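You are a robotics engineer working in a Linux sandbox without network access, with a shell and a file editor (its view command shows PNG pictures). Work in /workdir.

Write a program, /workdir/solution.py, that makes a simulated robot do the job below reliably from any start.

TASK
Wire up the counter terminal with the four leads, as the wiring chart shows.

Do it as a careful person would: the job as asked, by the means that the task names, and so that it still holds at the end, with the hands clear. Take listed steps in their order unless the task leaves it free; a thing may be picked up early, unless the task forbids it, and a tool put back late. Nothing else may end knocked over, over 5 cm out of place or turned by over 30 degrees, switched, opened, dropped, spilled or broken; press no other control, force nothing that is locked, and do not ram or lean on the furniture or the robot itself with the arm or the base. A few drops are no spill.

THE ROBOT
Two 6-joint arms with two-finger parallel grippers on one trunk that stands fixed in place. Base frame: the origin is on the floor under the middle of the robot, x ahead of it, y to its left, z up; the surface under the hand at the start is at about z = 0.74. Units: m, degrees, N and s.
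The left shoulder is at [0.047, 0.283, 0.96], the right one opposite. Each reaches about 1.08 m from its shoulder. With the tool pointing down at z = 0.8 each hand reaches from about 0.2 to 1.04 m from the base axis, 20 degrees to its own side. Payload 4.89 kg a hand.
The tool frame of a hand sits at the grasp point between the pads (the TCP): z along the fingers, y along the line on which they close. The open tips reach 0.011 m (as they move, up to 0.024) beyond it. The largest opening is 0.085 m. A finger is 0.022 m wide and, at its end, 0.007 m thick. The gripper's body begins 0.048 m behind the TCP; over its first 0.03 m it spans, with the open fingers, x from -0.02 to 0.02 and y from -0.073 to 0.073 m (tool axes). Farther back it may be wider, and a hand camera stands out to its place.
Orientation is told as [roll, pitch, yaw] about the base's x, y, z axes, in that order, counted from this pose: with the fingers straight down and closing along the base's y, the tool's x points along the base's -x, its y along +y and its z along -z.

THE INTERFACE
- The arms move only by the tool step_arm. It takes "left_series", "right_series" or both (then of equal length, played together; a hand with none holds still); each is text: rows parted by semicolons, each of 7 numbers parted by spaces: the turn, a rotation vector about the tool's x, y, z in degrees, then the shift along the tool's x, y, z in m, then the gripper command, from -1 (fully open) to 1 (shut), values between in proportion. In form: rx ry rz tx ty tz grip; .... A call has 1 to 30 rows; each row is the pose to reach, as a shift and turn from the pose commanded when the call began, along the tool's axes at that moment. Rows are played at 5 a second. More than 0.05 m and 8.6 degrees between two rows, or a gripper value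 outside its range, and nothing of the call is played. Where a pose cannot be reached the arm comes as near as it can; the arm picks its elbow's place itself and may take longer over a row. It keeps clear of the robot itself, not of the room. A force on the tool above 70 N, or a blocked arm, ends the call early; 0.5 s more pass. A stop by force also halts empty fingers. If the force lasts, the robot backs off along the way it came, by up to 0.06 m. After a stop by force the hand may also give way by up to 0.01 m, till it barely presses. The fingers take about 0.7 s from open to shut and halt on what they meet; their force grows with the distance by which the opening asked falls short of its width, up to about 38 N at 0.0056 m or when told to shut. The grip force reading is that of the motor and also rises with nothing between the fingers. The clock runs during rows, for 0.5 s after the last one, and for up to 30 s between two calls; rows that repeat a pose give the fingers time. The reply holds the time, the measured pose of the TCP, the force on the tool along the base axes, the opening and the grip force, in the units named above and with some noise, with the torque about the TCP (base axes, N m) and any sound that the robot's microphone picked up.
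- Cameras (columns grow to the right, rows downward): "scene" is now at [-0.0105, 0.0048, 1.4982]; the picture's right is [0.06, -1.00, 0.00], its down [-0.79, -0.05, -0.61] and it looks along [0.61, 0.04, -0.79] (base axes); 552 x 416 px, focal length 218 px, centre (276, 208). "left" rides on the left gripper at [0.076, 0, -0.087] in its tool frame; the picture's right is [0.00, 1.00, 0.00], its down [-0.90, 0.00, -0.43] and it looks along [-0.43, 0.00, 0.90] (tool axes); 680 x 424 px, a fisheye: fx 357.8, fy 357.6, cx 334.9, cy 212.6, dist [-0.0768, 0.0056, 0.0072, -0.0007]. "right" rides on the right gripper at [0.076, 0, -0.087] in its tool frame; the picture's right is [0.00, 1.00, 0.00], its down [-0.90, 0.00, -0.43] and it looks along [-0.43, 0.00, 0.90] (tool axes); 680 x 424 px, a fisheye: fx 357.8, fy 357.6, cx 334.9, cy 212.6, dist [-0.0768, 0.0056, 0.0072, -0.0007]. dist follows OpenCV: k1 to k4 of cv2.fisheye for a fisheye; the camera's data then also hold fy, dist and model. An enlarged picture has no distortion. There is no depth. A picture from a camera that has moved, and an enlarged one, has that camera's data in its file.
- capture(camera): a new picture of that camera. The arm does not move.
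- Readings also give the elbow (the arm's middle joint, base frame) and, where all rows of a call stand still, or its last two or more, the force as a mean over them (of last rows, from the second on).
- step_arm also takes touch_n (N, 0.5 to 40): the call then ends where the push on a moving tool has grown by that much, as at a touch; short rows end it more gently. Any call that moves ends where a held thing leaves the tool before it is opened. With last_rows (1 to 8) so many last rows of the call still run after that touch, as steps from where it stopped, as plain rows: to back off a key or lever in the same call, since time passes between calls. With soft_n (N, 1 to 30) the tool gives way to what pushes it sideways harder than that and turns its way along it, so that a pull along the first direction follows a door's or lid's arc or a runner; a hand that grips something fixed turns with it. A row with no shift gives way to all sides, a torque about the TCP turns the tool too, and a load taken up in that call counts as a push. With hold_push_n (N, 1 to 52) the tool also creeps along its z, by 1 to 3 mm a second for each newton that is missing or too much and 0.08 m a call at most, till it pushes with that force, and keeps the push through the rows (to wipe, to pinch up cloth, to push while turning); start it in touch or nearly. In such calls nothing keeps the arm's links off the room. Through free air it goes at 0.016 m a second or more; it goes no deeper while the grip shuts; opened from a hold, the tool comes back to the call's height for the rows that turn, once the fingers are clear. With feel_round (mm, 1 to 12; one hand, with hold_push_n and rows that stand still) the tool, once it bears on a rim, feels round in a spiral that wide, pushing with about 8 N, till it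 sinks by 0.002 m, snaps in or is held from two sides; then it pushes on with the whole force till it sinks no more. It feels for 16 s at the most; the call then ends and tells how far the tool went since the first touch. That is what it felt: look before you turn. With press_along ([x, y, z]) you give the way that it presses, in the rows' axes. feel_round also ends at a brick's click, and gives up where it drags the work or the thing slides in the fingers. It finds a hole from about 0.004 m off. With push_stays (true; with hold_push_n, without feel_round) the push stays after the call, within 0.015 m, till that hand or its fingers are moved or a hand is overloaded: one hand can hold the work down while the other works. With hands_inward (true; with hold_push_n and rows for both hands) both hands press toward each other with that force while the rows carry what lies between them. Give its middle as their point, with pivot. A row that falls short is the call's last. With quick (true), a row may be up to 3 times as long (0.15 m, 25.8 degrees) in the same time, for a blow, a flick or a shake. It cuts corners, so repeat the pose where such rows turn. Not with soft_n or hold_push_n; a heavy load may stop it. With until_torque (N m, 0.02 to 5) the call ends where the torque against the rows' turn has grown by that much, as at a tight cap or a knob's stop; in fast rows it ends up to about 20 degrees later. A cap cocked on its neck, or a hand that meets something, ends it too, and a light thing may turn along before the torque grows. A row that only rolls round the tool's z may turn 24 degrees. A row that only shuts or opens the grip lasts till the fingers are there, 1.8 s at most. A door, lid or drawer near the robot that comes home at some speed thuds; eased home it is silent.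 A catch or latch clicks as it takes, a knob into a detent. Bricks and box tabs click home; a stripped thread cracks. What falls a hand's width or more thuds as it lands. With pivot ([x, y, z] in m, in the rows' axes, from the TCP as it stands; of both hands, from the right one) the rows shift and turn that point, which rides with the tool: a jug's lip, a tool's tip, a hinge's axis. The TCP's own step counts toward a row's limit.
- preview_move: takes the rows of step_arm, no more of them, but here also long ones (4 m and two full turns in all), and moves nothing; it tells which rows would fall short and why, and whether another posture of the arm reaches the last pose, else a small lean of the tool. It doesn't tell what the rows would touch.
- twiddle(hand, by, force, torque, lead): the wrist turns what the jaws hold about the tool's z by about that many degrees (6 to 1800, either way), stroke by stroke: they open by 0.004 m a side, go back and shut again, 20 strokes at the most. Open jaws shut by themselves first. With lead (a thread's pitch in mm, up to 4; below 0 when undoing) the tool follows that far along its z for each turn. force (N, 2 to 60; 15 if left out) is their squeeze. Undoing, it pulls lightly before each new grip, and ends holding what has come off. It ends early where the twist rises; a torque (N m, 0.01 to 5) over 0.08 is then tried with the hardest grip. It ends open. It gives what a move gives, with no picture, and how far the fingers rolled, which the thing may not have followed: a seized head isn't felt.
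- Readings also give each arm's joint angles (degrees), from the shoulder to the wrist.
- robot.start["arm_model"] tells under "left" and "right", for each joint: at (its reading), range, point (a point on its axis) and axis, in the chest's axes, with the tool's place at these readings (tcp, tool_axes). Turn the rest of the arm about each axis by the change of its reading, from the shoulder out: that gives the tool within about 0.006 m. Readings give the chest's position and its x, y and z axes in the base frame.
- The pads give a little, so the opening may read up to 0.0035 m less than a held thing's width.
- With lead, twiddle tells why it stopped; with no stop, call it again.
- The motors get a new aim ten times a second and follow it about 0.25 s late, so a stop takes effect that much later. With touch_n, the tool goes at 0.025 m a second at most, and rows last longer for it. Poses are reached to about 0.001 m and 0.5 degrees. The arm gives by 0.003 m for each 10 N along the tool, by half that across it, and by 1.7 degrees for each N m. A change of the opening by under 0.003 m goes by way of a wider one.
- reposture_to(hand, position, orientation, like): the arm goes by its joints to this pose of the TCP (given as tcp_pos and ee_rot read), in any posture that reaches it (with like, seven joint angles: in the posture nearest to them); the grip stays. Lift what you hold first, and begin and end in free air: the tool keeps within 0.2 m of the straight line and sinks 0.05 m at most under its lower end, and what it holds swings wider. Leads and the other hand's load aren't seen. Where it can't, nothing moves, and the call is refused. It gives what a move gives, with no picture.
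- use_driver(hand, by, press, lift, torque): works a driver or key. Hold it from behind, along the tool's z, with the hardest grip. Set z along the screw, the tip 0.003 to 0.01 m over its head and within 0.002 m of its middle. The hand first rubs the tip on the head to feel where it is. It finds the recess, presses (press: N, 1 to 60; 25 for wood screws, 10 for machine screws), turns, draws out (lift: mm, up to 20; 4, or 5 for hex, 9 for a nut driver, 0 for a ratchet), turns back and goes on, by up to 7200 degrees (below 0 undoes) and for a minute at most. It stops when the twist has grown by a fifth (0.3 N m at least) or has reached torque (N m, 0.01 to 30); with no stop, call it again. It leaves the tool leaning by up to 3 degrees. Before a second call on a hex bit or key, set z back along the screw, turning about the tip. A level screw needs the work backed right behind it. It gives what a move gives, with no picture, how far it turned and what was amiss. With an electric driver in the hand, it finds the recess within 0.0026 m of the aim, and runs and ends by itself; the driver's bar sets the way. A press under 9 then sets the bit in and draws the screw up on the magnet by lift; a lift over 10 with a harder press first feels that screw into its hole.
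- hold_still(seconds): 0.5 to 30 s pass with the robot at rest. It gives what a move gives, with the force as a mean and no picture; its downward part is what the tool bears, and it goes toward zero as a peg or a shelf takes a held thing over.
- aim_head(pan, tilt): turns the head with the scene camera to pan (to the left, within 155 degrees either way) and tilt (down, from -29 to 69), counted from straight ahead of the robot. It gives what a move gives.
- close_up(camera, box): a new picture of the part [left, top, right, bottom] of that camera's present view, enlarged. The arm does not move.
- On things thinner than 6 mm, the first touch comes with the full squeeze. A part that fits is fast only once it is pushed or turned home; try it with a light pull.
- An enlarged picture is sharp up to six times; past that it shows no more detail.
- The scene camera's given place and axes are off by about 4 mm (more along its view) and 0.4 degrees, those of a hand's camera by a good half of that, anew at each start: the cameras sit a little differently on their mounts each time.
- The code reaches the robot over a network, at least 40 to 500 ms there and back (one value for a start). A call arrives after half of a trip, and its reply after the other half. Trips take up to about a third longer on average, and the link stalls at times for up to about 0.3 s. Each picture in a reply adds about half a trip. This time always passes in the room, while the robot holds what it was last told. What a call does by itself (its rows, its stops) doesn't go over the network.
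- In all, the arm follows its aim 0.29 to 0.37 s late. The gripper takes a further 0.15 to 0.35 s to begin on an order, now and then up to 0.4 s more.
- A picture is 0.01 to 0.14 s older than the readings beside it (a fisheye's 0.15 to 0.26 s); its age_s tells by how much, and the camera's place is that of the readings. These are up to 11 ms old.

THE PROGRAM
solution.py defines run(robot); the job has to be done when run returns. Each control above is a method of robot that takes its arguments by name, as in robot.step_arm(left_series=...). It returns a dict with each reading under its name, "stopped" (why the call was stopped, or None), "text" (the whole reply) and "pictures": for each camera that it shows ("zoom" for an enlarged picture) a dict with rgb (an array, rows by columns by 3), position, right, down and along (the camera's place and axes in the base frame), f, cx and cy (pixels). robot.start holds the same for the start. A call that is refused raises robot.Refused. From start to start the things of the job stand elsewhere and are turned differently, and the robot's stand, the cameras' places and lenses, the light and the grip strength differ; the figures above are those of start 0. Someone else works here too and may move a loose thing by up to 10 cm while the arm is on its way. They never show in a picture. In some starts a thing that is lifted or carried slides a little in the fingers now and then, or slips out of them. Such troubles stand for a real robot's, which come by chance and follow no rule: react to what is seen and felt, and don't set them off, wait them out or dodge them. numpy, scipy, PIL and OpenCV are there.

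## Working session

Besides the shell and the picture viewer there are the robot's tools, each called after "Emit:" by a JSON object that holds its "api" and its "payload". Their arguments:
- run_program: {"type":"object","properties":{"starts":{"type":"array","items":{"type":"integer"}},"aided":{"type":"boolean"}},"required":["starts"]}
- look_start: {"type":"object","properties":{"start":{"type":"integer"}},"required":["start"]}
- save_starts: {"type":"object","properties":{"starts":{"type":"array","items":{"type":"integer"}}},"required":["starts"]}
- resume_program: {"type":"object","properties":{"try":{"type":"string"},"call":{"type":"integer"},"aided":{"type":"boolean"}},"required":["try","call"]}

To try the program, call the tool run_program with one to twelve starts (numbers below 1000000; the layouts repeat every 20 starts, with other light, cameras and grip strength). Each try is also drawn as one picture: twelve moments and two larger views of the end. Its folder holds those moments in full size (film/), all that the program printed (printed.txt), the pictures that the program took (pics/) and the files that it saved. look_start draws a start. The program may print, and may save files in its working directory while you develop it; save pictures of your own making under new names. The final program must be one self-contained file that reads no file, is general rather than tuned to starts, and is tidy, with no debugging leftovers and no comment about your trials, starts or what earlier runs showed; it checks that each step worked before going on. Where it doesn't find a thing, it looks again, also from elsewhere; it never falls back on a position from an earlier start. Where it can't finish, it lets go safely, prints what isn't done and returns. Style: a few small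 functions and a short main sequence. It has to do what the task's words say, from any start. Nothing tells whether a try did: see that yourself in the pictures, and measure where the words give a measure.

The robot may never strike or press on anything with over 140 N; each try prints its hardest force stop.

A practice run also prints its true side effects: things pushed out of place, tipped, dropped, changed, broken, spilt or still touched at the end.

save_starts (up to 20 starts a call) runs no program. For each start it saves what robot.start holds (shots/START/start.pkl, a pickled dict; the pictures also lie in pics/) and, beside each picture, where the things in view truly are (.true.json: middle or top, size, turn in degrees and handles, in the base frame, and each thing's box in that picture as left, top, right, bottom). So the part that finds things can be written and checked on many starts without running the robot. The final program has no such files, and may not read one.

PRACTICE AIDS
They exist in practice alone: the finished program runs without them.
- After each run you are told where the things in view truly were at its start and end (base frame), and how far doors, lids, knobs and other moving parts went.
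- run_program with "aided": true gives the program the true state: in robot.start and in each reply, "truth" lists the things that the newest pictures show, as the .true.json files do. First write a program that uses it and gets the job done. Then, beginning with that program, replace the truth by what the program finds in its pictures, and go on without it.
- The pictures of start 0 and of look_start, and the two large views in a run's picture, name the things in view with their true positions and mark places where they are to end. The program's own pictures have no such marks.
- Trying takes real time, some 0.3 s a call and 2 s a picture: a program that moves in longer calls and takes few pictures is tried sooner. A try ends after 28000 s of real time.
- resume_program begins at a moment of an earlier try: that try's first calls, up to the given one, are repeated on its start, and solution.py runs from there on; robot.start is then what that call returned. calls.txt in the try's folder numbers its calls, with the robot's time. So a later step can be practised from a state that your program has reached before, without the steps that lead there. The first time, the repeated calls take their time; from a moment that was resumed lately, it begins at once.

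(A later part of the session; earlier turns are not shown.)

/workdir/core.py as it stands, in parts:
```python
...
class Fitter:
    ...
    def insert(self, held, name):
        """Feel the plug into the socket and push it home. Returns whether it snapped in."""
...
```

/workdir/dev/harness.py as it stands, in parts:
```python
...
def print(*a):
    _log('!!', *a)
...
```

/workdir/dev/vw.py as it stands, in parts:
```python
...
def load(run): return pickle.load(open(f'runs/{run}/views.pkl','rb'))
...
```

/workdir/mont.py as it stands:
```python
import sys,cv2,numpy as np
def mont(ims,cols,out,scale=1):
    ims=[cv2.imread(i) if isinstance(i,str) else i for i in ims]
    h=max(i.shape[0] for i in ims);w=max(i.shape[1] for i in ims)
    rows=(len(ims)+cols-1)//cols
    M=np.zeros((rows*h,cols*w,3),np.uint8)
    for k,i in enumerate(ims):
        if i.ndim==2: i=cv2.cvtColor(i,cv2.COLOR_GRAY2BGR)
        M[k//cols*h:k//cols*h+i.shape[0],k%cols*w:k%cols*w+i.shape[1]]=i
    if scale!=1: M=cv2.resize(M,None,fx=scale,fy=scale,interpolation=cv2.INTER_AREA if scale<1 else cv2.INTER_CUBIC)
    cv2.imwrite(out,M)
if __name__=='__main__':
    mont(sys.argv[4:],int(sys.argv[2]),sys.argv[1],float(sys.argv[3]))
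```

View /workdir/runs/017_start402/film.png

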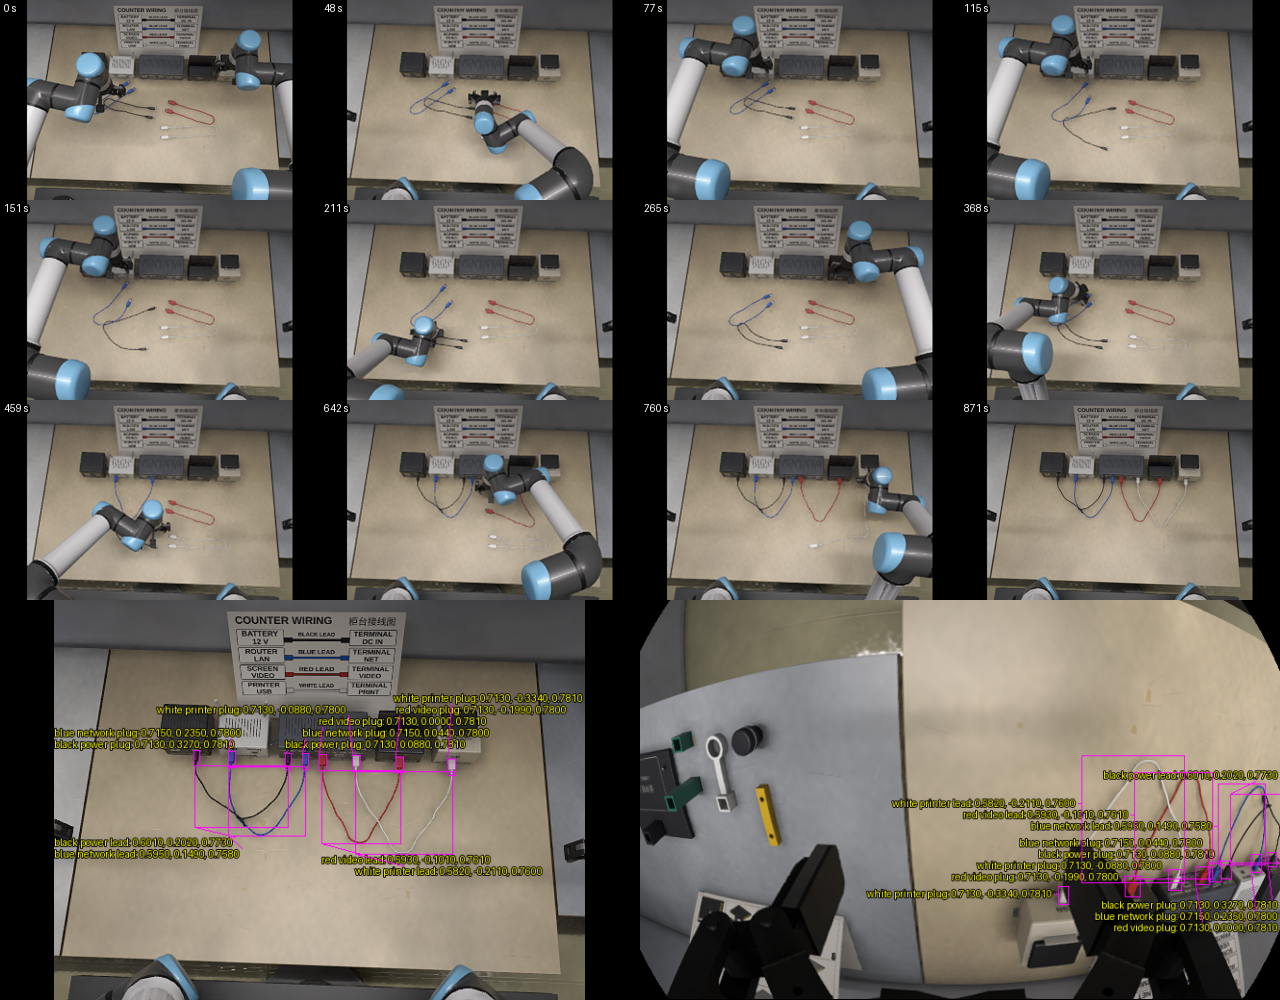

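Emit:
{"api": "run_program", "payload": {"starts": [410,411,412,413,414,415,416,417,418,419]}}

```text
start 410: the program ran to its end; ended at 763 s after 364 calls; force stops 0; side effects: none; picture: runs/018_start410/film.png
truly, at the start (base frame, m): black power lead middle [0.546, 0.076, 0.742]; black power plug middle [0.548, -0.067, 0.746], turned -169.0 degrees; black power plug middle [0.595, -0.058, 0.746], turned -169.0 degrees; blue network lead middle [0.804, 0.138, 0.742]; blue network plug middle [0.772, 0.015, 0.747], turned 162.0 degrees; blue network plug middle [0.817, 0.0, 0.747], turned 162.0 degrees; red video lead middle [0.644, -0.329, 0.745]; red video plug middle [0.696, -0.206, 0.746], turned -35.0 degrees; red video plug middle [0.735, -0.234, 0.746], turned -34.0 degrees; white printer lead middle [0.609, -0.319, 0.742]; white printer plug middle [0.534, -0.193, 0.746], turned 17.0 degrees; white printer plug middle [0.579, -0.174, 0.746], turned 21.0 degrees
truly, at the end (base frame, m): black power lead middle [0.686, 0.108, 0.761]; black power plug middle [0.813, -0.012, 0.781], turned -90.0 degrees; black power plug middle [0.813, 0.227, 0.781], turned -90.0 degrees; blue network lead middle [0.694, 0.027, 0.76]; blue network plug middle [0.815, -0.056, 0.781], turned -90.0 degrees; blue network plug middle [0.815, 0.135, 0.78], turned -90.0 degrees; red video lead middle [0.693, -0.199, 0.762]; red video plug middle [0.813, -0.1, 0.781], turned -89.0 degrees; red video plug middle [0.813, -0.299, 0.781], turned -90.0 degrees; white printer lead middle [0.682, -0.312, 0.759]; white printer plug middle [0.813, -0.188, 0.781], turned -90.0 degrees; white printer plug middle [0.814, -0.435, 0.78], turned -90.0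 degrees

start 411: the program ran to its end; ended at 766 s after 381 calls; force stops 0; side effects: none; picture: runs/018_start411/film.png
truly, at the start (base frame, m): black power lead middle [0.69, 0.156, 0.743]; black power plug middle [0.651, 0.024, 0.746], turned 162.0 degrees; black power plug middle [0.697, 0.01, 0.746], turned 162.0 degrees; blue network lead middle [0.712, 0.233, 0.742]; blue network plug middle [0.674, 0.104, 0.747], turned 174.0 degrees; blue network plug middle [0.722, 0.099, 0.747], turned 174.0 degrees; red video lead middle [0.713, -0.302, 0.742]; red video plug middle [0.753, -0.175, 0.746], turned -28.0 degrees; red video plug middle [0.795, -0.198, 0.746], turned -28.0 degrees; white printer lead middle [0.583, -0.273, 0.742]; white printer plug middle [0.56, -0.127, 0.746], turned 0.0 degrees; white printer plug middle [0.608, -0.127, 0.746], turned 0.0 degrees
truly, at the end (base frame, m): black power lead middle [0.687, 0.197, 0.761]; black power plug middle [0.813, 0.088, 0.781], turned -90.0 degrees; black power plug middle [0.813, 0.327, 0.781], turned -90.0 degrees; blue network lead middle [0.692, 0.14, 0.76]; blue network plug middle [0.815, 0.044, 0.781], turned -90.0 degrees; blue network plug middle [0.815, 0.235, 0.781], turned -90.0 degrees; red video lead middle [0.693, -0.1, 0.761]; red video plug middle [0.813, 0.0, 0.781], turned -90.0 degrees; red video plug middle [0.813, -0.2, 0.781], turned -90.0 degrees; white printer lead middle [0.682, -0.212, 0.761]; white printer plug middle [0.813, -0.088, 0.781], turned -90.0 degrees; white printer plug middle [0.813, -0.335, 0.781], turned -91.0 degrees

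start 412: the program ran to its end; ended at 701 s after 356 calls; force stops 0; side effects: none; picture: runs/018_start412/film.png
truly, at the start (base frame, m): black power lead middle [0.54, 0.327, 0.743]; black power plug middle [0.499, 0.184, 0.746], turned 170.0 degrees; black power plug middle [0.538, 0.192, 0.746], turned 169.0 degrees; blue network lead middle [0.607, 0.264, 0.742]; blue network plug middle [0.622, 0.132, 0.747], turned -167.0 degrees; blue network plug middle [0.669, 0.144, 0.747], turned -162.0 degrees; red video lead middle [0.589, -0.083, 0.742]; red video plug middle [0.562, 0.047, 0.746], turned 1.0 degrees; red video plug middle [0.61, 0.048, 0.746], turned 1.0 degrees; white printer lead middle [0.502, -0.148, 0.742]; white printer plug middle [0.476, -0.003, 0.746], turned 1.0 degrees; white printer plug middle [0.524, -0.002, 0.746], turned 1.0 degrees
truly, at the end (base frame, m): black power lead middle [0.586, 0.307, 0.761]; black power plug middle [0.713, 0.188, 0.781], turned -90.0 degrees; black power plug middle [0.713, 0.427, 0.781], turned -90.0 degrees; blue network lead middle [0.592, 0.24, 0.76]; blue network plug middle [0.715, 0.144, 0.781], turned -90.0 degrees; blue network plug middle [0.715, 0.335, 0.781], turned -90.0 degrees; red video lead middle [0.593, 0.0, 0.761]; red video plug middle [0.713, 0.1, 0.781], turned -90.0 degrees; red video plug middle [0.713, -0.1, 0.781], turned -91.0 degrees; white printer lead middle [0.581, -0.11, 0.761]; white printer plug middle [0.713, 0.012, 0.781], turned -90.0 degrees; white printer plug middle [0.712, -0.234, 0.781], turned -92.0 degrees; camera head middle [0.445, -0.735, 0.764], turned -90.0 degrees; parcel guide middle [0.585, -0.735, 0.749], turned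 -90.0 degrees

start 413: the program ran to its end; ended at 706 s after 385 calls; force stops 0; side effects: none; picture: runs/018_start413/film.png
truly, at the start (base frame, m): black power lead middle [0.564, 0.221, 0.742]; black power plug middle [0.493, 0.098, 0.746], turned 160.0 degrees; black power plug middle [0.538, 0.081, 0.746], turned 160.0 degrees; blue network lead middle [0.655, 0.382, 0.742]; blue network plug middle [0.701, 0.255, 0.747], turned -150.0 degrees; blue network plug middle [0.742, 0.279, 0.747], turned -150.0 degrees; red video lead middle [0.642, -0.126, 0.742]; red video plug middle [0.614, 0.004, 0.746], turned 2.0 degrees; red video plug middle [0.662, 0.006, 0.746], turned 2.0 degrees; white printer lead middle [0.568, -0.268, 0.742]; white printer plug middle [0.53, -0.126, 0.746], turned 6.0 degrees; white printer plug middle [0.577, -0.121, 0.746], turned 6.0 degrees
truly, at the end (base frame, m): black power lead middle [0.636, 0.258, 0.761]; black power plug middle [0.763, 0.138, 0.781], turned -90.0 degrees; black power plug middle [0.763, 0.377, 0.781], turned -90.0 degrees; blue network lead middle [0.642, 0.19, 0.76]; blue network plug middle [0.765, 0.094, 0.781], turned -90.0 degrees; blue network plug middle [0.765, 0.285, 0.78], turned -90.0 degrees; red video lead middle [0.643, -0.049, 0.761]; red video plug middle [0.763, 0.05, 0.781], turned -90.0 degrees; red video plug middle [0.763, -0.15, 0.781], turned -91.0 degrees; white printer lead middle [0.632, -0.162, 0.76]; white printer plug middle [0.763, -0.038, 0.781], turned -90.0 degrees; white printer plug middle [0.763, -0.285, 0.78], turned -90.0 degrees; camera head middle [0.495, -0.785, 0.764], turned -90.0 degrees

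start 414: the program ran to its end; ended at 763 s after 370 calls; force stops 0; side effects: none; picture: runs/018_start414/film.png
truly, at the start (base frame, m): black power lead middle [0.425, 0.225, 0.742]; black power plug middle [0.475, 0.091, 0.746], turned -150.0 degrees; black power plug middle [0.516, 0.115, 0.746], turned -150.0 degrees; blue network lead middle [0.688, 0.215, 0.742]; blue network plug middle [0.622, 0.107, 0.747], turned 146.0 degrees; blue network plug middle [0.662, 0.08, 0.747], turned 146.0 degrees; red video lead middle [0.603, -0.143, 0.743]; red video plug middle [0.651, -0.019, 0.746], turned -31.0 degrees; red video plug middle [0.692, -0.044, 0.746], turned -31.0 degrees; white printer lead middle [0.534, -0.204, 0.743]; white printer plug middle [0.443, -0.087, 0.746], turned 28.0 degrees; white printer plug middle [0.486, -0.064, 0.746], turned 28.0 degrees; wiring chart middle [0.942, 0.088, 0.873], turned -89.0 degrees
truly, at the end (base frame, m): black power lead middle [0.587, 0.208, 0.761]; black power plug middle [0.713, 0.088, 0.781], turned -90.0 degrees; black power plug middle [0.713, 0.327, 0.781], turned -90.0 degrees; blue network lead middle [0.594, 0.129, 0.759]; blue network plug middle [0.715, 0.044, 0.78], turned -90.0 degrees; blue network plug middle [0.715, 0.235, 0.78], turned -90.0 degrees; red video lead middle [0.594, -0.107, 0.759]; red video plug middle [0.713, 0.0, 0.78], turned -89.0 degrees; red video plug middle [0.713, -0.2, 0.78], turned -90.0 degrees; white printer lead middle [0.624, -0.212, 0.763]; white printer plug middle [0.713, -0.088, 0.781], turned -90.0 degrees; white printer plug middle [0.713, -0.335, 0.781], turned -91.0 degrees

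start 415: the program ran to its end; ended at 658 s after 331 calls; force stops 0; side effects: none; picture: runs/018_start415/film.png
truly, at the start (base frame, m): black power lead middle [0.587, 0.261, 0.742]; black power plug middle [0.601, 0.119, 0.746], turned -165.0 degrees; black power plug middle [0.648, 0.132, 0.746], turned -165.0 degrees; blue network lead middle [0.741, 0.391, 0.742]; blue network plug middle [0.676, 0.273, 0.747], turned 162.0 degrees; blue network plug middle [0.722, 0.258, 0.747], turned 162.0 degrees; red video lead middle [0.722, -0.191, 0.742]; red video plug middle [0.761, -0.064, 0.746], turned -28.0 degrees; red video plug middle [0.803, -0.086, 0.746], turned -28.0 degrees; white printer lead middle [0.729, -0.054, 0.743]; white printer plug middle [0.711, 0.077, 0.746], turned 21.0 degrees; white printer plug middle [0.756, 0.095, 0.746], turned 21.0 degrees
truly, at the end (base frame, m): black power lead middle [0.686, 0.308, 0.761]; black power plug middle [0.813, 0.188, 0.781], turned -90.0 degrees; black power plug middle [0.813, 0.427, 0.781], turned -90.0 degrees; blue network lead middle [0.692, 0.24, 0.76]; blue network plug middle [0.815, 0.144, 0.78], turned -90.0 degrees; blue network plug middle [0.815, 0.335, 0.78], turned -90.0 degrees; red video lead middle [0.693, -0.001, 0.762]; red video plug middle [0.813, 0.1, 0.781], turned -90.0 degrees; red video plug middle [0.813, -0.1, 0.781], turned -91.0 degrees; white printer lead middle [0.686, -0.096, 0.758]; white printer plug middle [0.813, 0.012, 0.781], turned -89.0 degrees; white printer plug middle [0.813, -0.235, 0.781], turned -91.0 degrees; camera head middle [0.545, -0.735, 0.764], turned -90.0 degrees

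start 416: the program ran to its end; ended at 683 s after 354 calls; force stops 0; side effects: none; picture: runs/018_start416/film.png
truly, at the start (base frame, m): black power lead middle [0.469, 0.17, 0.742]; black power plug middle [0.5, 0.031, 0.746], turned -158.0 degrees; black power plug middle [0.545, 0.049, 0.746], turned -158.0 degrees; blue network lead middle [0.595, 0.256, 0.742]; blue network plug middle [0.543, 0.132, 0.747], turned 168.0 degrees; blue network plug middle [0.59, 0.122, 0.747], turned 168.0 degrees; red video lead middle [0.656, -0.249, 0.746]; red video plug middle [0.638, -0.119, 0.746], turned -3.0 degrees; red video plug middle [0.686, -0.122, 0.746], turned -3.0 degrees; white printer lead middle [0.671, -0.413, 0.742]; white printer plug middle [0.62, -0.274, 0.746], turned 11.0 degrees; white printer plug middle [0.668, -0.265, 0.746], turned 11.0 degrees; wiring chart middle [0.938, 0.071, 0.873], turned -87.0 degrees
truly, at the end (base frame, m): black power lead middle [0.586, 0.208, 0.761]; black power plug middle [0.713, 0.088, 0.781], turned -90.0 degrees; black power plug middle [0.713, 0.327, 0.781], turned -90.0 degrees; blue network lead middle [0.592, 0.14, 0.76]; blue network plug middle [0.715, 0.044, 0.781], turned -90.0 degrees; blue network plug middle [0.715, 0.235, 0.78], turned -90.0 degrees; red video lead middle [0.592, -0.101, 0.763]; red video plug middle [0.713, 0.0, 0.781], turned -90.0 degrees; red video plug middle [0.713, -0.2, 0.781], turned -91.0 degrees; white printer lead middle [0.582, -0.209, 0.758]; white printer plug middle [0.713, -0.088, 0.781], turned -89.0 degrees; white printer plug middle [0.713, -0.335, 0.781], turned -91.0 degrees
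Trying again: something lies beside the black cable.

start 417: the program ran to its end; ended at 724 s after 356 calls; force stops 0; side effects: none; picture: runs/018_start417/film.png
truly, at the start (base frame, m): black power lead middle [0.533, 0.236, 0.744]; black power plug middle [0.43, 0.134, 0.746], turned 144.0 degrees; black power plug middle [0.471, 0.111, 0.746], turned 142.0 degrees; blue network lead middle [0.593, 0.275, 0.745]; blue network plug middle [0.641, 0.151, 0.747], turned -146.0 degrees; blue network plug middle [0.683, 0.173, 0.747], turned -149.0 degrees; red video lead middle [0.624, -0.134, 0.744]; red video plug middle [0.619, 0.002, 0.746], turned -17.0 degrees; red video plug middle [0.665, -0.012, 0.746], turned -17.0 degrees; white printer lead middle [0.589, -0.228, 0.742]; white printer plug middle [0.55, -0.086, 0.746], turned 6.0 degrees; white printer plug middle [0.597, -0.081, 0.746], turned 6.0 degrees
truly, at the end (base frame, m): black power lead middle [0.63, 0.204, 0.783]; black power plug middle [0.713, 0.088, 0.781], turned -11.0 degrees; black power plug middle [0.713, 0.326, 0.781], turned -87.0 degrees; blue network lead middle [0.627, 0.178, 0.771]; blue network plug middle [0.715, 0.045, 0.78], turned -92.0 degrees; blue network plug middle [0.715, 0.235, 0.78], turned -90.0 degrees; red video lead middle [0.594, -0.107, 0.762]; red video plug middle [0.713, 0.0, 0.781], turned -91.0 degrees; red video plug middle [0.713, -0.2, 0.781], turned -91.0 degrees; white printer lead middle [0.582, -0.212, 0.76]; white printer plug middle [0.713, -0.088, 0.781], turned -90.0 degrees; white printer plug middle [0.713, -0.335, 0.781], turned -90.0 degrees

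start 418: the program ran to its end; ended at 866 s after 369 calls; force stops 0; side effects: none; picture: runs/018_start418/film.png
truly, at the start (base frame, m): black power lead middle [0.507, 0.292, 0.742]; black power plug middle [0.501, 0.149, 0.746], turned -173.0 degrees; black power plug middle [0.548, 0.155, 0.746], turned -173.0 degrees; blue network lead middle [0.675, 0.143, 0.742]; blue network plug middle [0.633, 0.015, 0.747], turned 172.0 degrees; blue network plug middle [0.68, 0.008, 0.747], turned 172.0 degrees; red video lead middle [0.547, -0.199, 0.742]; red video plug middle [0.522, -0.069, 0.746], turned 0.0 degrees; red video plug middle [0.57, -0.068, 0.746], turned 0.0 degrees; white printer lead middle [0.43, -0.161, 0.742]; white printer plug middle [0.432, -0.014, 0.746], turned -10.0 degrees; white printer plug middle [0.48, -0.022, 0.746], turned -10.0 degrees; wiring chart middle [0.936, 0.087, 0.873], turned -87.0 degrees
truly, at the end (base frame, m): black power lead middle [0.586, 0.208, 0.761]; black power plug middle [0.713, 0.088, 0.781], turned -90.0 degrees; black power plug middle [0.713, 0.327, 0.781], turned -90.0 degrees; blue network lead middle [0.592, 0.139, 0.76]; blue network plug middle [0.715, 0.044, 0.781], turned -90.0 degrees; blue network plug middle [0.715, 0.235, 0.78], turned -90.0 degrees; red video lead middle [0.593, -0.099, 0.761]; red video plug middle [0.713, 0.0, 0.781], turned -90.0 degrees; red video plug middle [0.713, -0.2, 0.781], turned -91.0 degrees; white printer lead middle [0.582, -0.211, 0.761]; white printer plug middle [0.713, -0.088, 0.781], turned -90.0 degrees; white printer plug middle [0.713, -0.335, 0.781], turned -91.0 degrees

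start 419: the program ran to its end; ended at 785 s after 354 calls; force stops 0; side effects: none; picture: runs/018_start419/film.png
truly, at the start (base frame, m): black power lead middle [0.461, 0.354, 0.742]; black power plug middle [0.49, 0.214, 0.746], turned -159.0 degrees; black power plug middle [0.534, 0.231, 0.746], turned -159.0 degrees; blue network lead middle [0.604, 0.205, 0.742]; blue network plug middle [0.527, 0.095, 0.747], turned 155.0 degrees; blue network plug middle [0.57, 0.075, 0.747], turned 155.0 degrees; red video lead middle [0.692, -0.177, 0.742]; red video plug middle [0.634, -0.068, 0.746], turned 34.0 degrees; red video plug middle [0.674, -0.042, 0.746], turned 34.0 degrees; white printer lead middle [0.534, -0.224, 0.742]; white printer plug middle [0.494, -0.082, 0.746], turned 7.0 degrees; white printer plug middle [0.541, -0.076, 0.746], turned 7.0 degrees
truly, at the end (base frame, m): black power lead middle [0.586, 0.208, 0.761]; black power plug middle [0.713, 0.088, 0.781], turned -90.0 degrees; black power plug middle [0.713, 0.327, 0.781], turned -90.0 degrees; blue network lead middle [0.592, 0.139, 0.76]; blue network plug middle [0.715, 0.044, 0.781], turned -90.0 degrees; blue network plug middle [0.715, 0.235, 0.78], turned -90.0 degrees; red video lead middle [0.595, -0.088, 0.761]; red video plug middle [0.713, 0.0, 0.781], turned -89.0 degrees; red video plug middle [0.713, -0.2, 0.781], turned -90.0 degrees; white printer lead middle [0.582, -0.212, 0.76]; white printer plug middle [0.713, -0.088, 0.781], turned -90.0 degrees; white printer plug middle [0.713, -0.335, 0.781], turned -90.0 degrees
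```

```bash
cd /workdir && cat dev/vw.py && ls runs/018_start417/pics | grep png | tail -12; ls runs/018_start417/film; for d in runs/018_*; do echo "== $d $(cat $d/printed.txt | cut -c1-200 | head -10)"; done
```

```text
import sys; sys.path.insert(0,'.')
from core import *
import core,pickle
from mont import mont
np.set_printoptions(precision=1,suppress=True,linewidth=200)
def load(run): return pickle.load(open(f'runs/{run}/views.pkl','rb'))
def mkview(d,held=None):
    v=View(dict(rgb=cv2.imdecode(d['png'],1),f=d['f'],cx=d['c'][0]+0.5,cy=d['c'][1]+0.5),np.eye(4) if (d['tag']=='measure_held' if held is None else held) else d['hand'],d['lens'])
    return v
def draw(im,v,plug,col):
    M=matrix(plug.pose)
    p,n=plug_edges(SHAPES[plug.colour],apply(np.linalg.inv(M),v.eye))[:2]
    for u in v.project(apply(M,p)): cv2.circle(im,(int(u[0]*16),int(u[1]*16)),24,col,-1,cv2.LINE_AA,4)
def pic(V,i,fits=True):
    d=V[i];v=mkview(d);im=np.ascontiguousarray(v.rgb[...,::-1])
    for f in d['fits'][-1:]:
        if not fits: break
        o=Plug(*f['out']);draw(im,v,o,(0,255,255))
        if f['true'] is not None: draw(im,v,o._replace(pose=f['true']),(0,255,0))
    if 'path' in d and fits:
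        for u in v.project(np.c_[d['path'],np.full(len(d['path']),0.006)])[::2]: cv2.circle(im,(int(u[0]),int(u[1])),1,(0,255,255),-1)
    cv2.putText(im,f"{i} {d['tag']} c{d['call']}",(5,25),0,0.9,(255,0,255),2)
    return im
if __name__=='__main__':
    ims=[]
    for a in sys.argv[3:]:
        if '_' in a: V=load(a)
        else: ims.append(pic(V,int(a.rstrip('n')),not a.endswith('n')))
    mont(ims,int(sys.argv[1]),'v/a.png',float(sys.argv[2]))
358_zoom.png
363_zoom.png
373_zoom.png
384_zoom.png
387_zoom.png
389_zoom.png
391_zoom.png
393_zoom.png
397_zoom.png
399_zoom.png
401_zoom.png
403_zoom.png
00_0s.png
01_30s.png
02_74s.png
03_100s.png
04_126s.png
05_161s.png
06_232s.png
07_296s.png
08_373s.png
09_463s.png
10_638s.png
11_724s.png
== runs/018_start410 
== runs/018_start411 
== runs/018_start412 
== runs/018_start413 
== runs/018_start414 
== runs/018_start415 
== runs/018_start416 Trying again: something lies beside the black cable.
== runs/018_start417 
== runs/018_start418 
== runs/018_start419 
```

View /workdir/runs/018_start417/film.png

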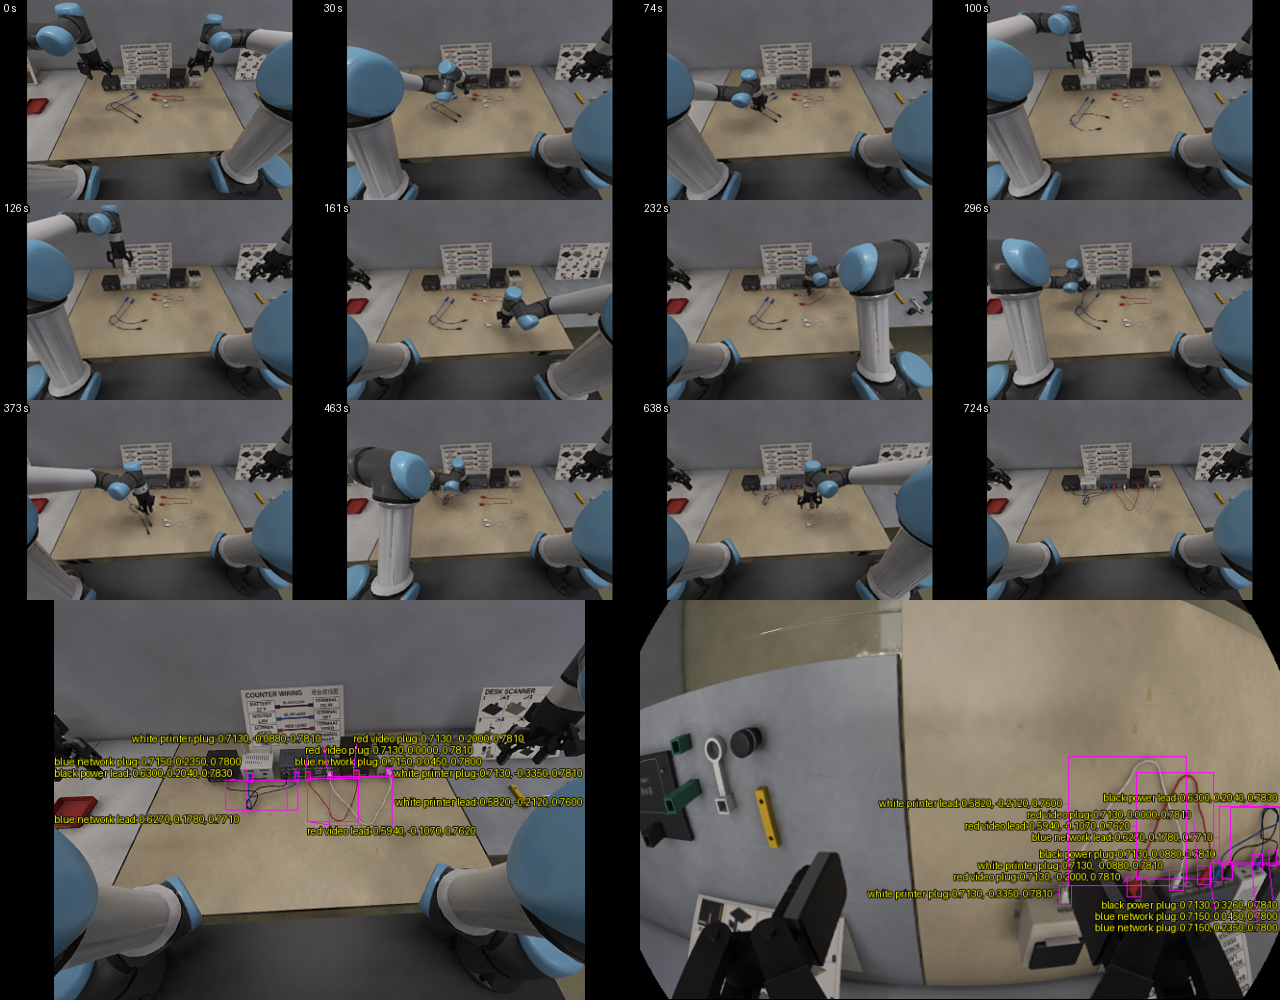

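```bash
cd /workdir && cat mont.py; python3 - <<'E'
import cv2,glob
from mont import mont
fs=sorted(glob.glob('runs/018_start417/pics/*_zoom.png'))[-8:]
mont([cv2.imread(f) for f in fs],4,'v/end417.png',0.5)
E
```

```text
import sys,cv2,numpy as np
def mont(ims,cols,out,scale=1):
    ims=[cv2.imread(i) if isinstance(i,str) else i for i in ims]
    h=max(i.shape[0] for i in ims);w=max(i.shape[1] for i in ims)
    rows=(len(ims)+cols-1)//cols
    M=np.zeros((rows*h,cols*w,3),np.uint8)
    for k,i in enumerate(ims):
        if i.ndim==2: i=cv2.cvtColor(i,cv2.COLOR_GRAY2BGR)
        M[k//cols*h:k//cols*h+i.shape[0],k%cols*w:k%cols*w+i.shape[1]]=i
    if scale!=1: M=cv2.resize(M,None,fx=scale,fy=scale,interpolation=cv2.INTER_AREA if scale<1 else cv2.INTER_CUBIC)
    cv2.imwrite(out,M)
if __name__=='__main__':
    mont(sys.argv[4:],int(sys.argv[2]),sys.argv[1],float(sys.argv[3]))
```

View /workdir/v/end417.png

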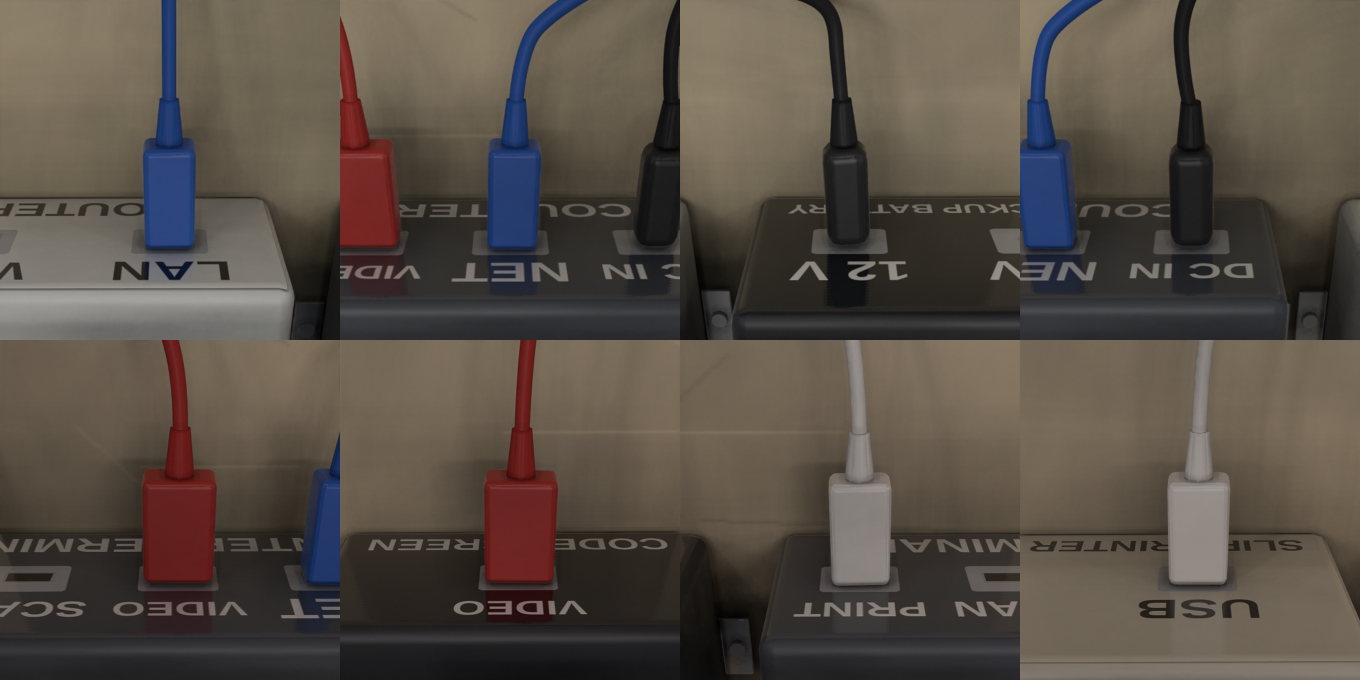

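```bash
cd /workdir && ls runs/018_start417/pics | head -8; cat runs/018_start417/pics/403_zoom.json 2>/dev/null | head -c 800; echo; grep -v -E "step_arm$|close_up$|preview_move$" runs/018_start417/calls.txt | head
```

```text
000_left.json
000_left.png
000_right.json
000_right.png
000_scene.json
000_scene.png
005_zoom.json
005_zoom.png
{"position": [0.6396, -0.337, 0.9818], "right": [0.004, 1.0, 0.0005], "down": [0.8147, -0.0035, 0.5799], "along": [0.5799, -0.0019, -0.8147], "f": 1415.8, "cx": 339.6, "cy": 757.6, "age_s": 0.233}
```

```bash
cd /workdir && cat > dev/kinds.py <<'E'
import sys,glob,json,numpy as np
def kind(j):
    z=j['position'][2]-0.74; a=np.array(j['along']); f=j['f']
    return z,a,f
def seq(d):
    out=[]
    for f in sorted(glob.glob(d+'/pics/*_zoom.json')):
        j=json.load(open(f)); z,a,fo=kind(j)
        if abs(z-0.4)<0.012: k='S'
        elif abs(z-0.24)<0.006 and fo>1300: k='c'
        elif abs(z-0.23)<0.006 and fo<1150 and len(out)>=13: k='i'
        elif len(out)<13: k='.'
        elif fo>1200: k='H'
        else: k='l'
        out.append((k,f))
    return out
if __name__=='__main__':
    for d in sorted(sum((glob.glob(f'runs/{a}*') for a in sys.argv[1:]),[])):
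        s=''.join(k for k,_ in seq(d)); print(d[5:],s.count('H'),s.count('i'),s[13:])
E
python3 dev/kinds.py 017 018
```

```text
017_start400 8 8 SSSSSSSSSSSilHcSilHcSilHcSilHcSilHcSilHcSilHcSilHccccccccc
017_start401 8 8 SSSSSSilHcSilHcSilHcSilHcSilHcSilHcSilHcSilHccccccccc
017_start402 8 8 SSSSSSSSSSilHcSilHcSilHcSilHcSilHcSilHcSilHcSilHccccccccc
017_start403 8 9 SSSSSSSSSSSilHcSilHcSilHcSilHcSiSilHcSilHcSilHcSilHccccccccc
017_start404 8 8 SSSSSSSSSilHcSilHcSilHcSilHcSilHcSilHcSilHcSilHccccccccc
017_start405 8 8 SSSSSSSilHcSilHcSilHcSilHcSilHcSilHcSilHcSilHccccccccc
017_start406 8 8 SSSSSSSSSSilHcSilHcSilHcSilHcSilHcSilHcSilHcSilHccccccccc
017_start407 9 8 SSSSSSSilHcSilHcSilHcSilHcSilHcSilHcSilHcSilHHccccccccc
017_start408 8 8 SSSSSSSSSilHcSilHcSilHcSilHcSilHcSilHcSilHcSilHccccccccc
017_start409 11 8 SSSSSSSSSSSilHcSilHcSilHcSilHcSilHcSilHcSilHHcSilHccHcccHcc
018_start410 8 8 SSSSSSSSSSilHcSilHcSilHcSilHcSilHcSilHcSilHcSilHccccccccc
018_start411 8 8 SSSSSSSSSSSilHcSilHcSilHcSilHcSilHcSilHcSilHcSilHccccccccc
018_start412 8 8 SSSSSSSSSilHcSilHcSilHcSilHcSilHcSilHcSilHcSilHccccccccc
018_start413 8 9 SSSSSSSSSilHcSilHcSilHcSilHcSilHcSilHcSiSilHcSilHccccccccc
018_start414 8 8 SSSSSSSSSSilHcSilHcSilHcSilHcSilHcSilHcSilHcSilHccccccccc
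018_start415 8 8 SSSSSSSilHcSilHcSilHcSilHcSilHcSilHcSilHcSilHccccccccc
018_start416 8 9 SSSSSSSSilHcSilHcSilHcSilHcSiSilHcSilHcSilHcSilHccccccccc
018_start417 8 7 SSSSSSSSSilHcSilHcSilHcSilHcSllHcSilHcSilHcSilHccccccccc
018_start418 8 8 SSSSSSSSSilHcSilHcSilHcSilHcSilHcSilHcSilHcSilHccccccccc
018_start419 8 8 SSSSSSSSSilHcSilHcSilHcSilHcSilHcSilHcSilHcSilHccccccccc
```

```bash
cd /workdir && python3 - <<'E'
import sys; sys.path.insert(0,'dev')
from kinds import *
import cv2
from mont import mont
ims=[]
for d,rng in (('runs/017_start407',slice(-13,-8)),('runs/017_start409',slice(-18,None))):
    for k,f in seq(d)[rng]:
        j=json.load(open(f)); print(d,k,f[-13:],j['position'],j['along'],j['f'])
        im=cv2.imread(f.replace('.json','.png')); im=cv2.resize(im,(340,340)); cv2.putText(im,d[-3:]+' '+f[-13:-10]+k,(5,25),0,0.8,(255,0,255),2); ims.append(im)
mont(ims,6,'v/chk.png',0.75)
E
```

```text
runs/017_start407 i 324_zoom.json [0.3494, -0.1775, 0.969] [0.3443, -0.0003, -0.9388] 730.7
runs/017_start407 l 329_zoom.json [0.3982, -0.2841, 0.8776] [-0.2352, 0.6732, -0.7011] 1109.3
runs/017_start407 H 338_zoom.json [0.5587, -0.1901, 0.875] [0.7168, 0.0003, -0.6973] 1363.8
runs/017_start407 H 346_zoom.json [0.5635, -0.1871, 0.8786] [0.6888, 0.0056, -0.7249] 1366.3
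runs/017_start407 c 357_zoom.json [0.6387, -0.1885, 0.9796] [0.5849, 0.0008, -0.8111] 1419.8
runs/017_start409 i 367_zoom.json [0.4073, -0.0705, 0.9732] [0.3393, -0.0014, -0.9407] 727.9
runs/017_start409 l 371_zoom.json [0.4074, -0.1823, 0.8805] [0.0997, 0.7069, -0.7003] 1110.2
runs/017_start409 H 383_zoom.json [0.5577, -0.3355, 0.8725] [0.713, -0.0027, -0.7012] 1356.5
runs/017_start409 H 392_zoom.json [0.5645, -0.3351, 0.8802] [0.6657, -0.0008, -0.7463] 1358.9
runs/017_start409 c 402_zoom.json [0.6403, -0.335, 0.9822] [0.5781, 0.0, -0.816] 1408.0
runs/017_start409 S 404_zoom.json [0.5887, -0.1888, 1.1406] [0.2622, 0.004, -0.965] 359.4
runs/017_start409 i 406_zoom.json [0.3647, -0.0812, 0.9731] [0.3372, 0.0022, -0.9415] 727.5
runs/017_start409 l 411_zoom.json [0.4077, -0.1885, 0.8785] [-0.1798, 0.6935, -0.6976] 1099.8
runs/017_start409 H 420_zoom.json [0.5569, -0.0883, 0.8752] [0.7108, -0.0048, -0.7034] 1361.4
runs/017_start409 c 432_zoom.json [0.6398, -0.0864, 0.9818] [0.5778, -0.0042, -0.8162] 1410.6
runs/017_start409 c 436_zoom.json [0.6421, 0.2343, 0.9753] [0.5783, 0.0007, -0.8159] 1410.6
runs/017_start409 H 438_zoom.json [0.6417, 0.0427, 0.9735] [0.578, 0.0007, -0.8161] 1423.8
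runs/017_start409 c 440_zoom.json [0.6374, 0.3321, 0.9812] [0.5805, -0.0012, -0.8143] 1414.5
runs/017_start409 c 442_zoom.json [0.6383, 0.0872, 0.9817] [0.5805, -0.0014, -0.8143] 1411.9
runs/017_start409 c 445_zoom.json [0.6375, -0.0029, 0.9762] [0.5761, -0.0035, -0.8174] 1430.5
runs/017_start409 H 447_zoom.json [0.6383, -0.1986, 0.9874] [0.5807, 0.0016, -0.8141] 1414.5
runs/017_start409 c 449_zoom.json [0.6394, -0.0863, 0.9801] [0.5806, 0.0018, -0.8142] 1411.9
runs/017_start409 c 451_zoom.json [0.6408, -0.333, 0.9799] [0.5806, 0.0014, -0.8143] 1402.8
```

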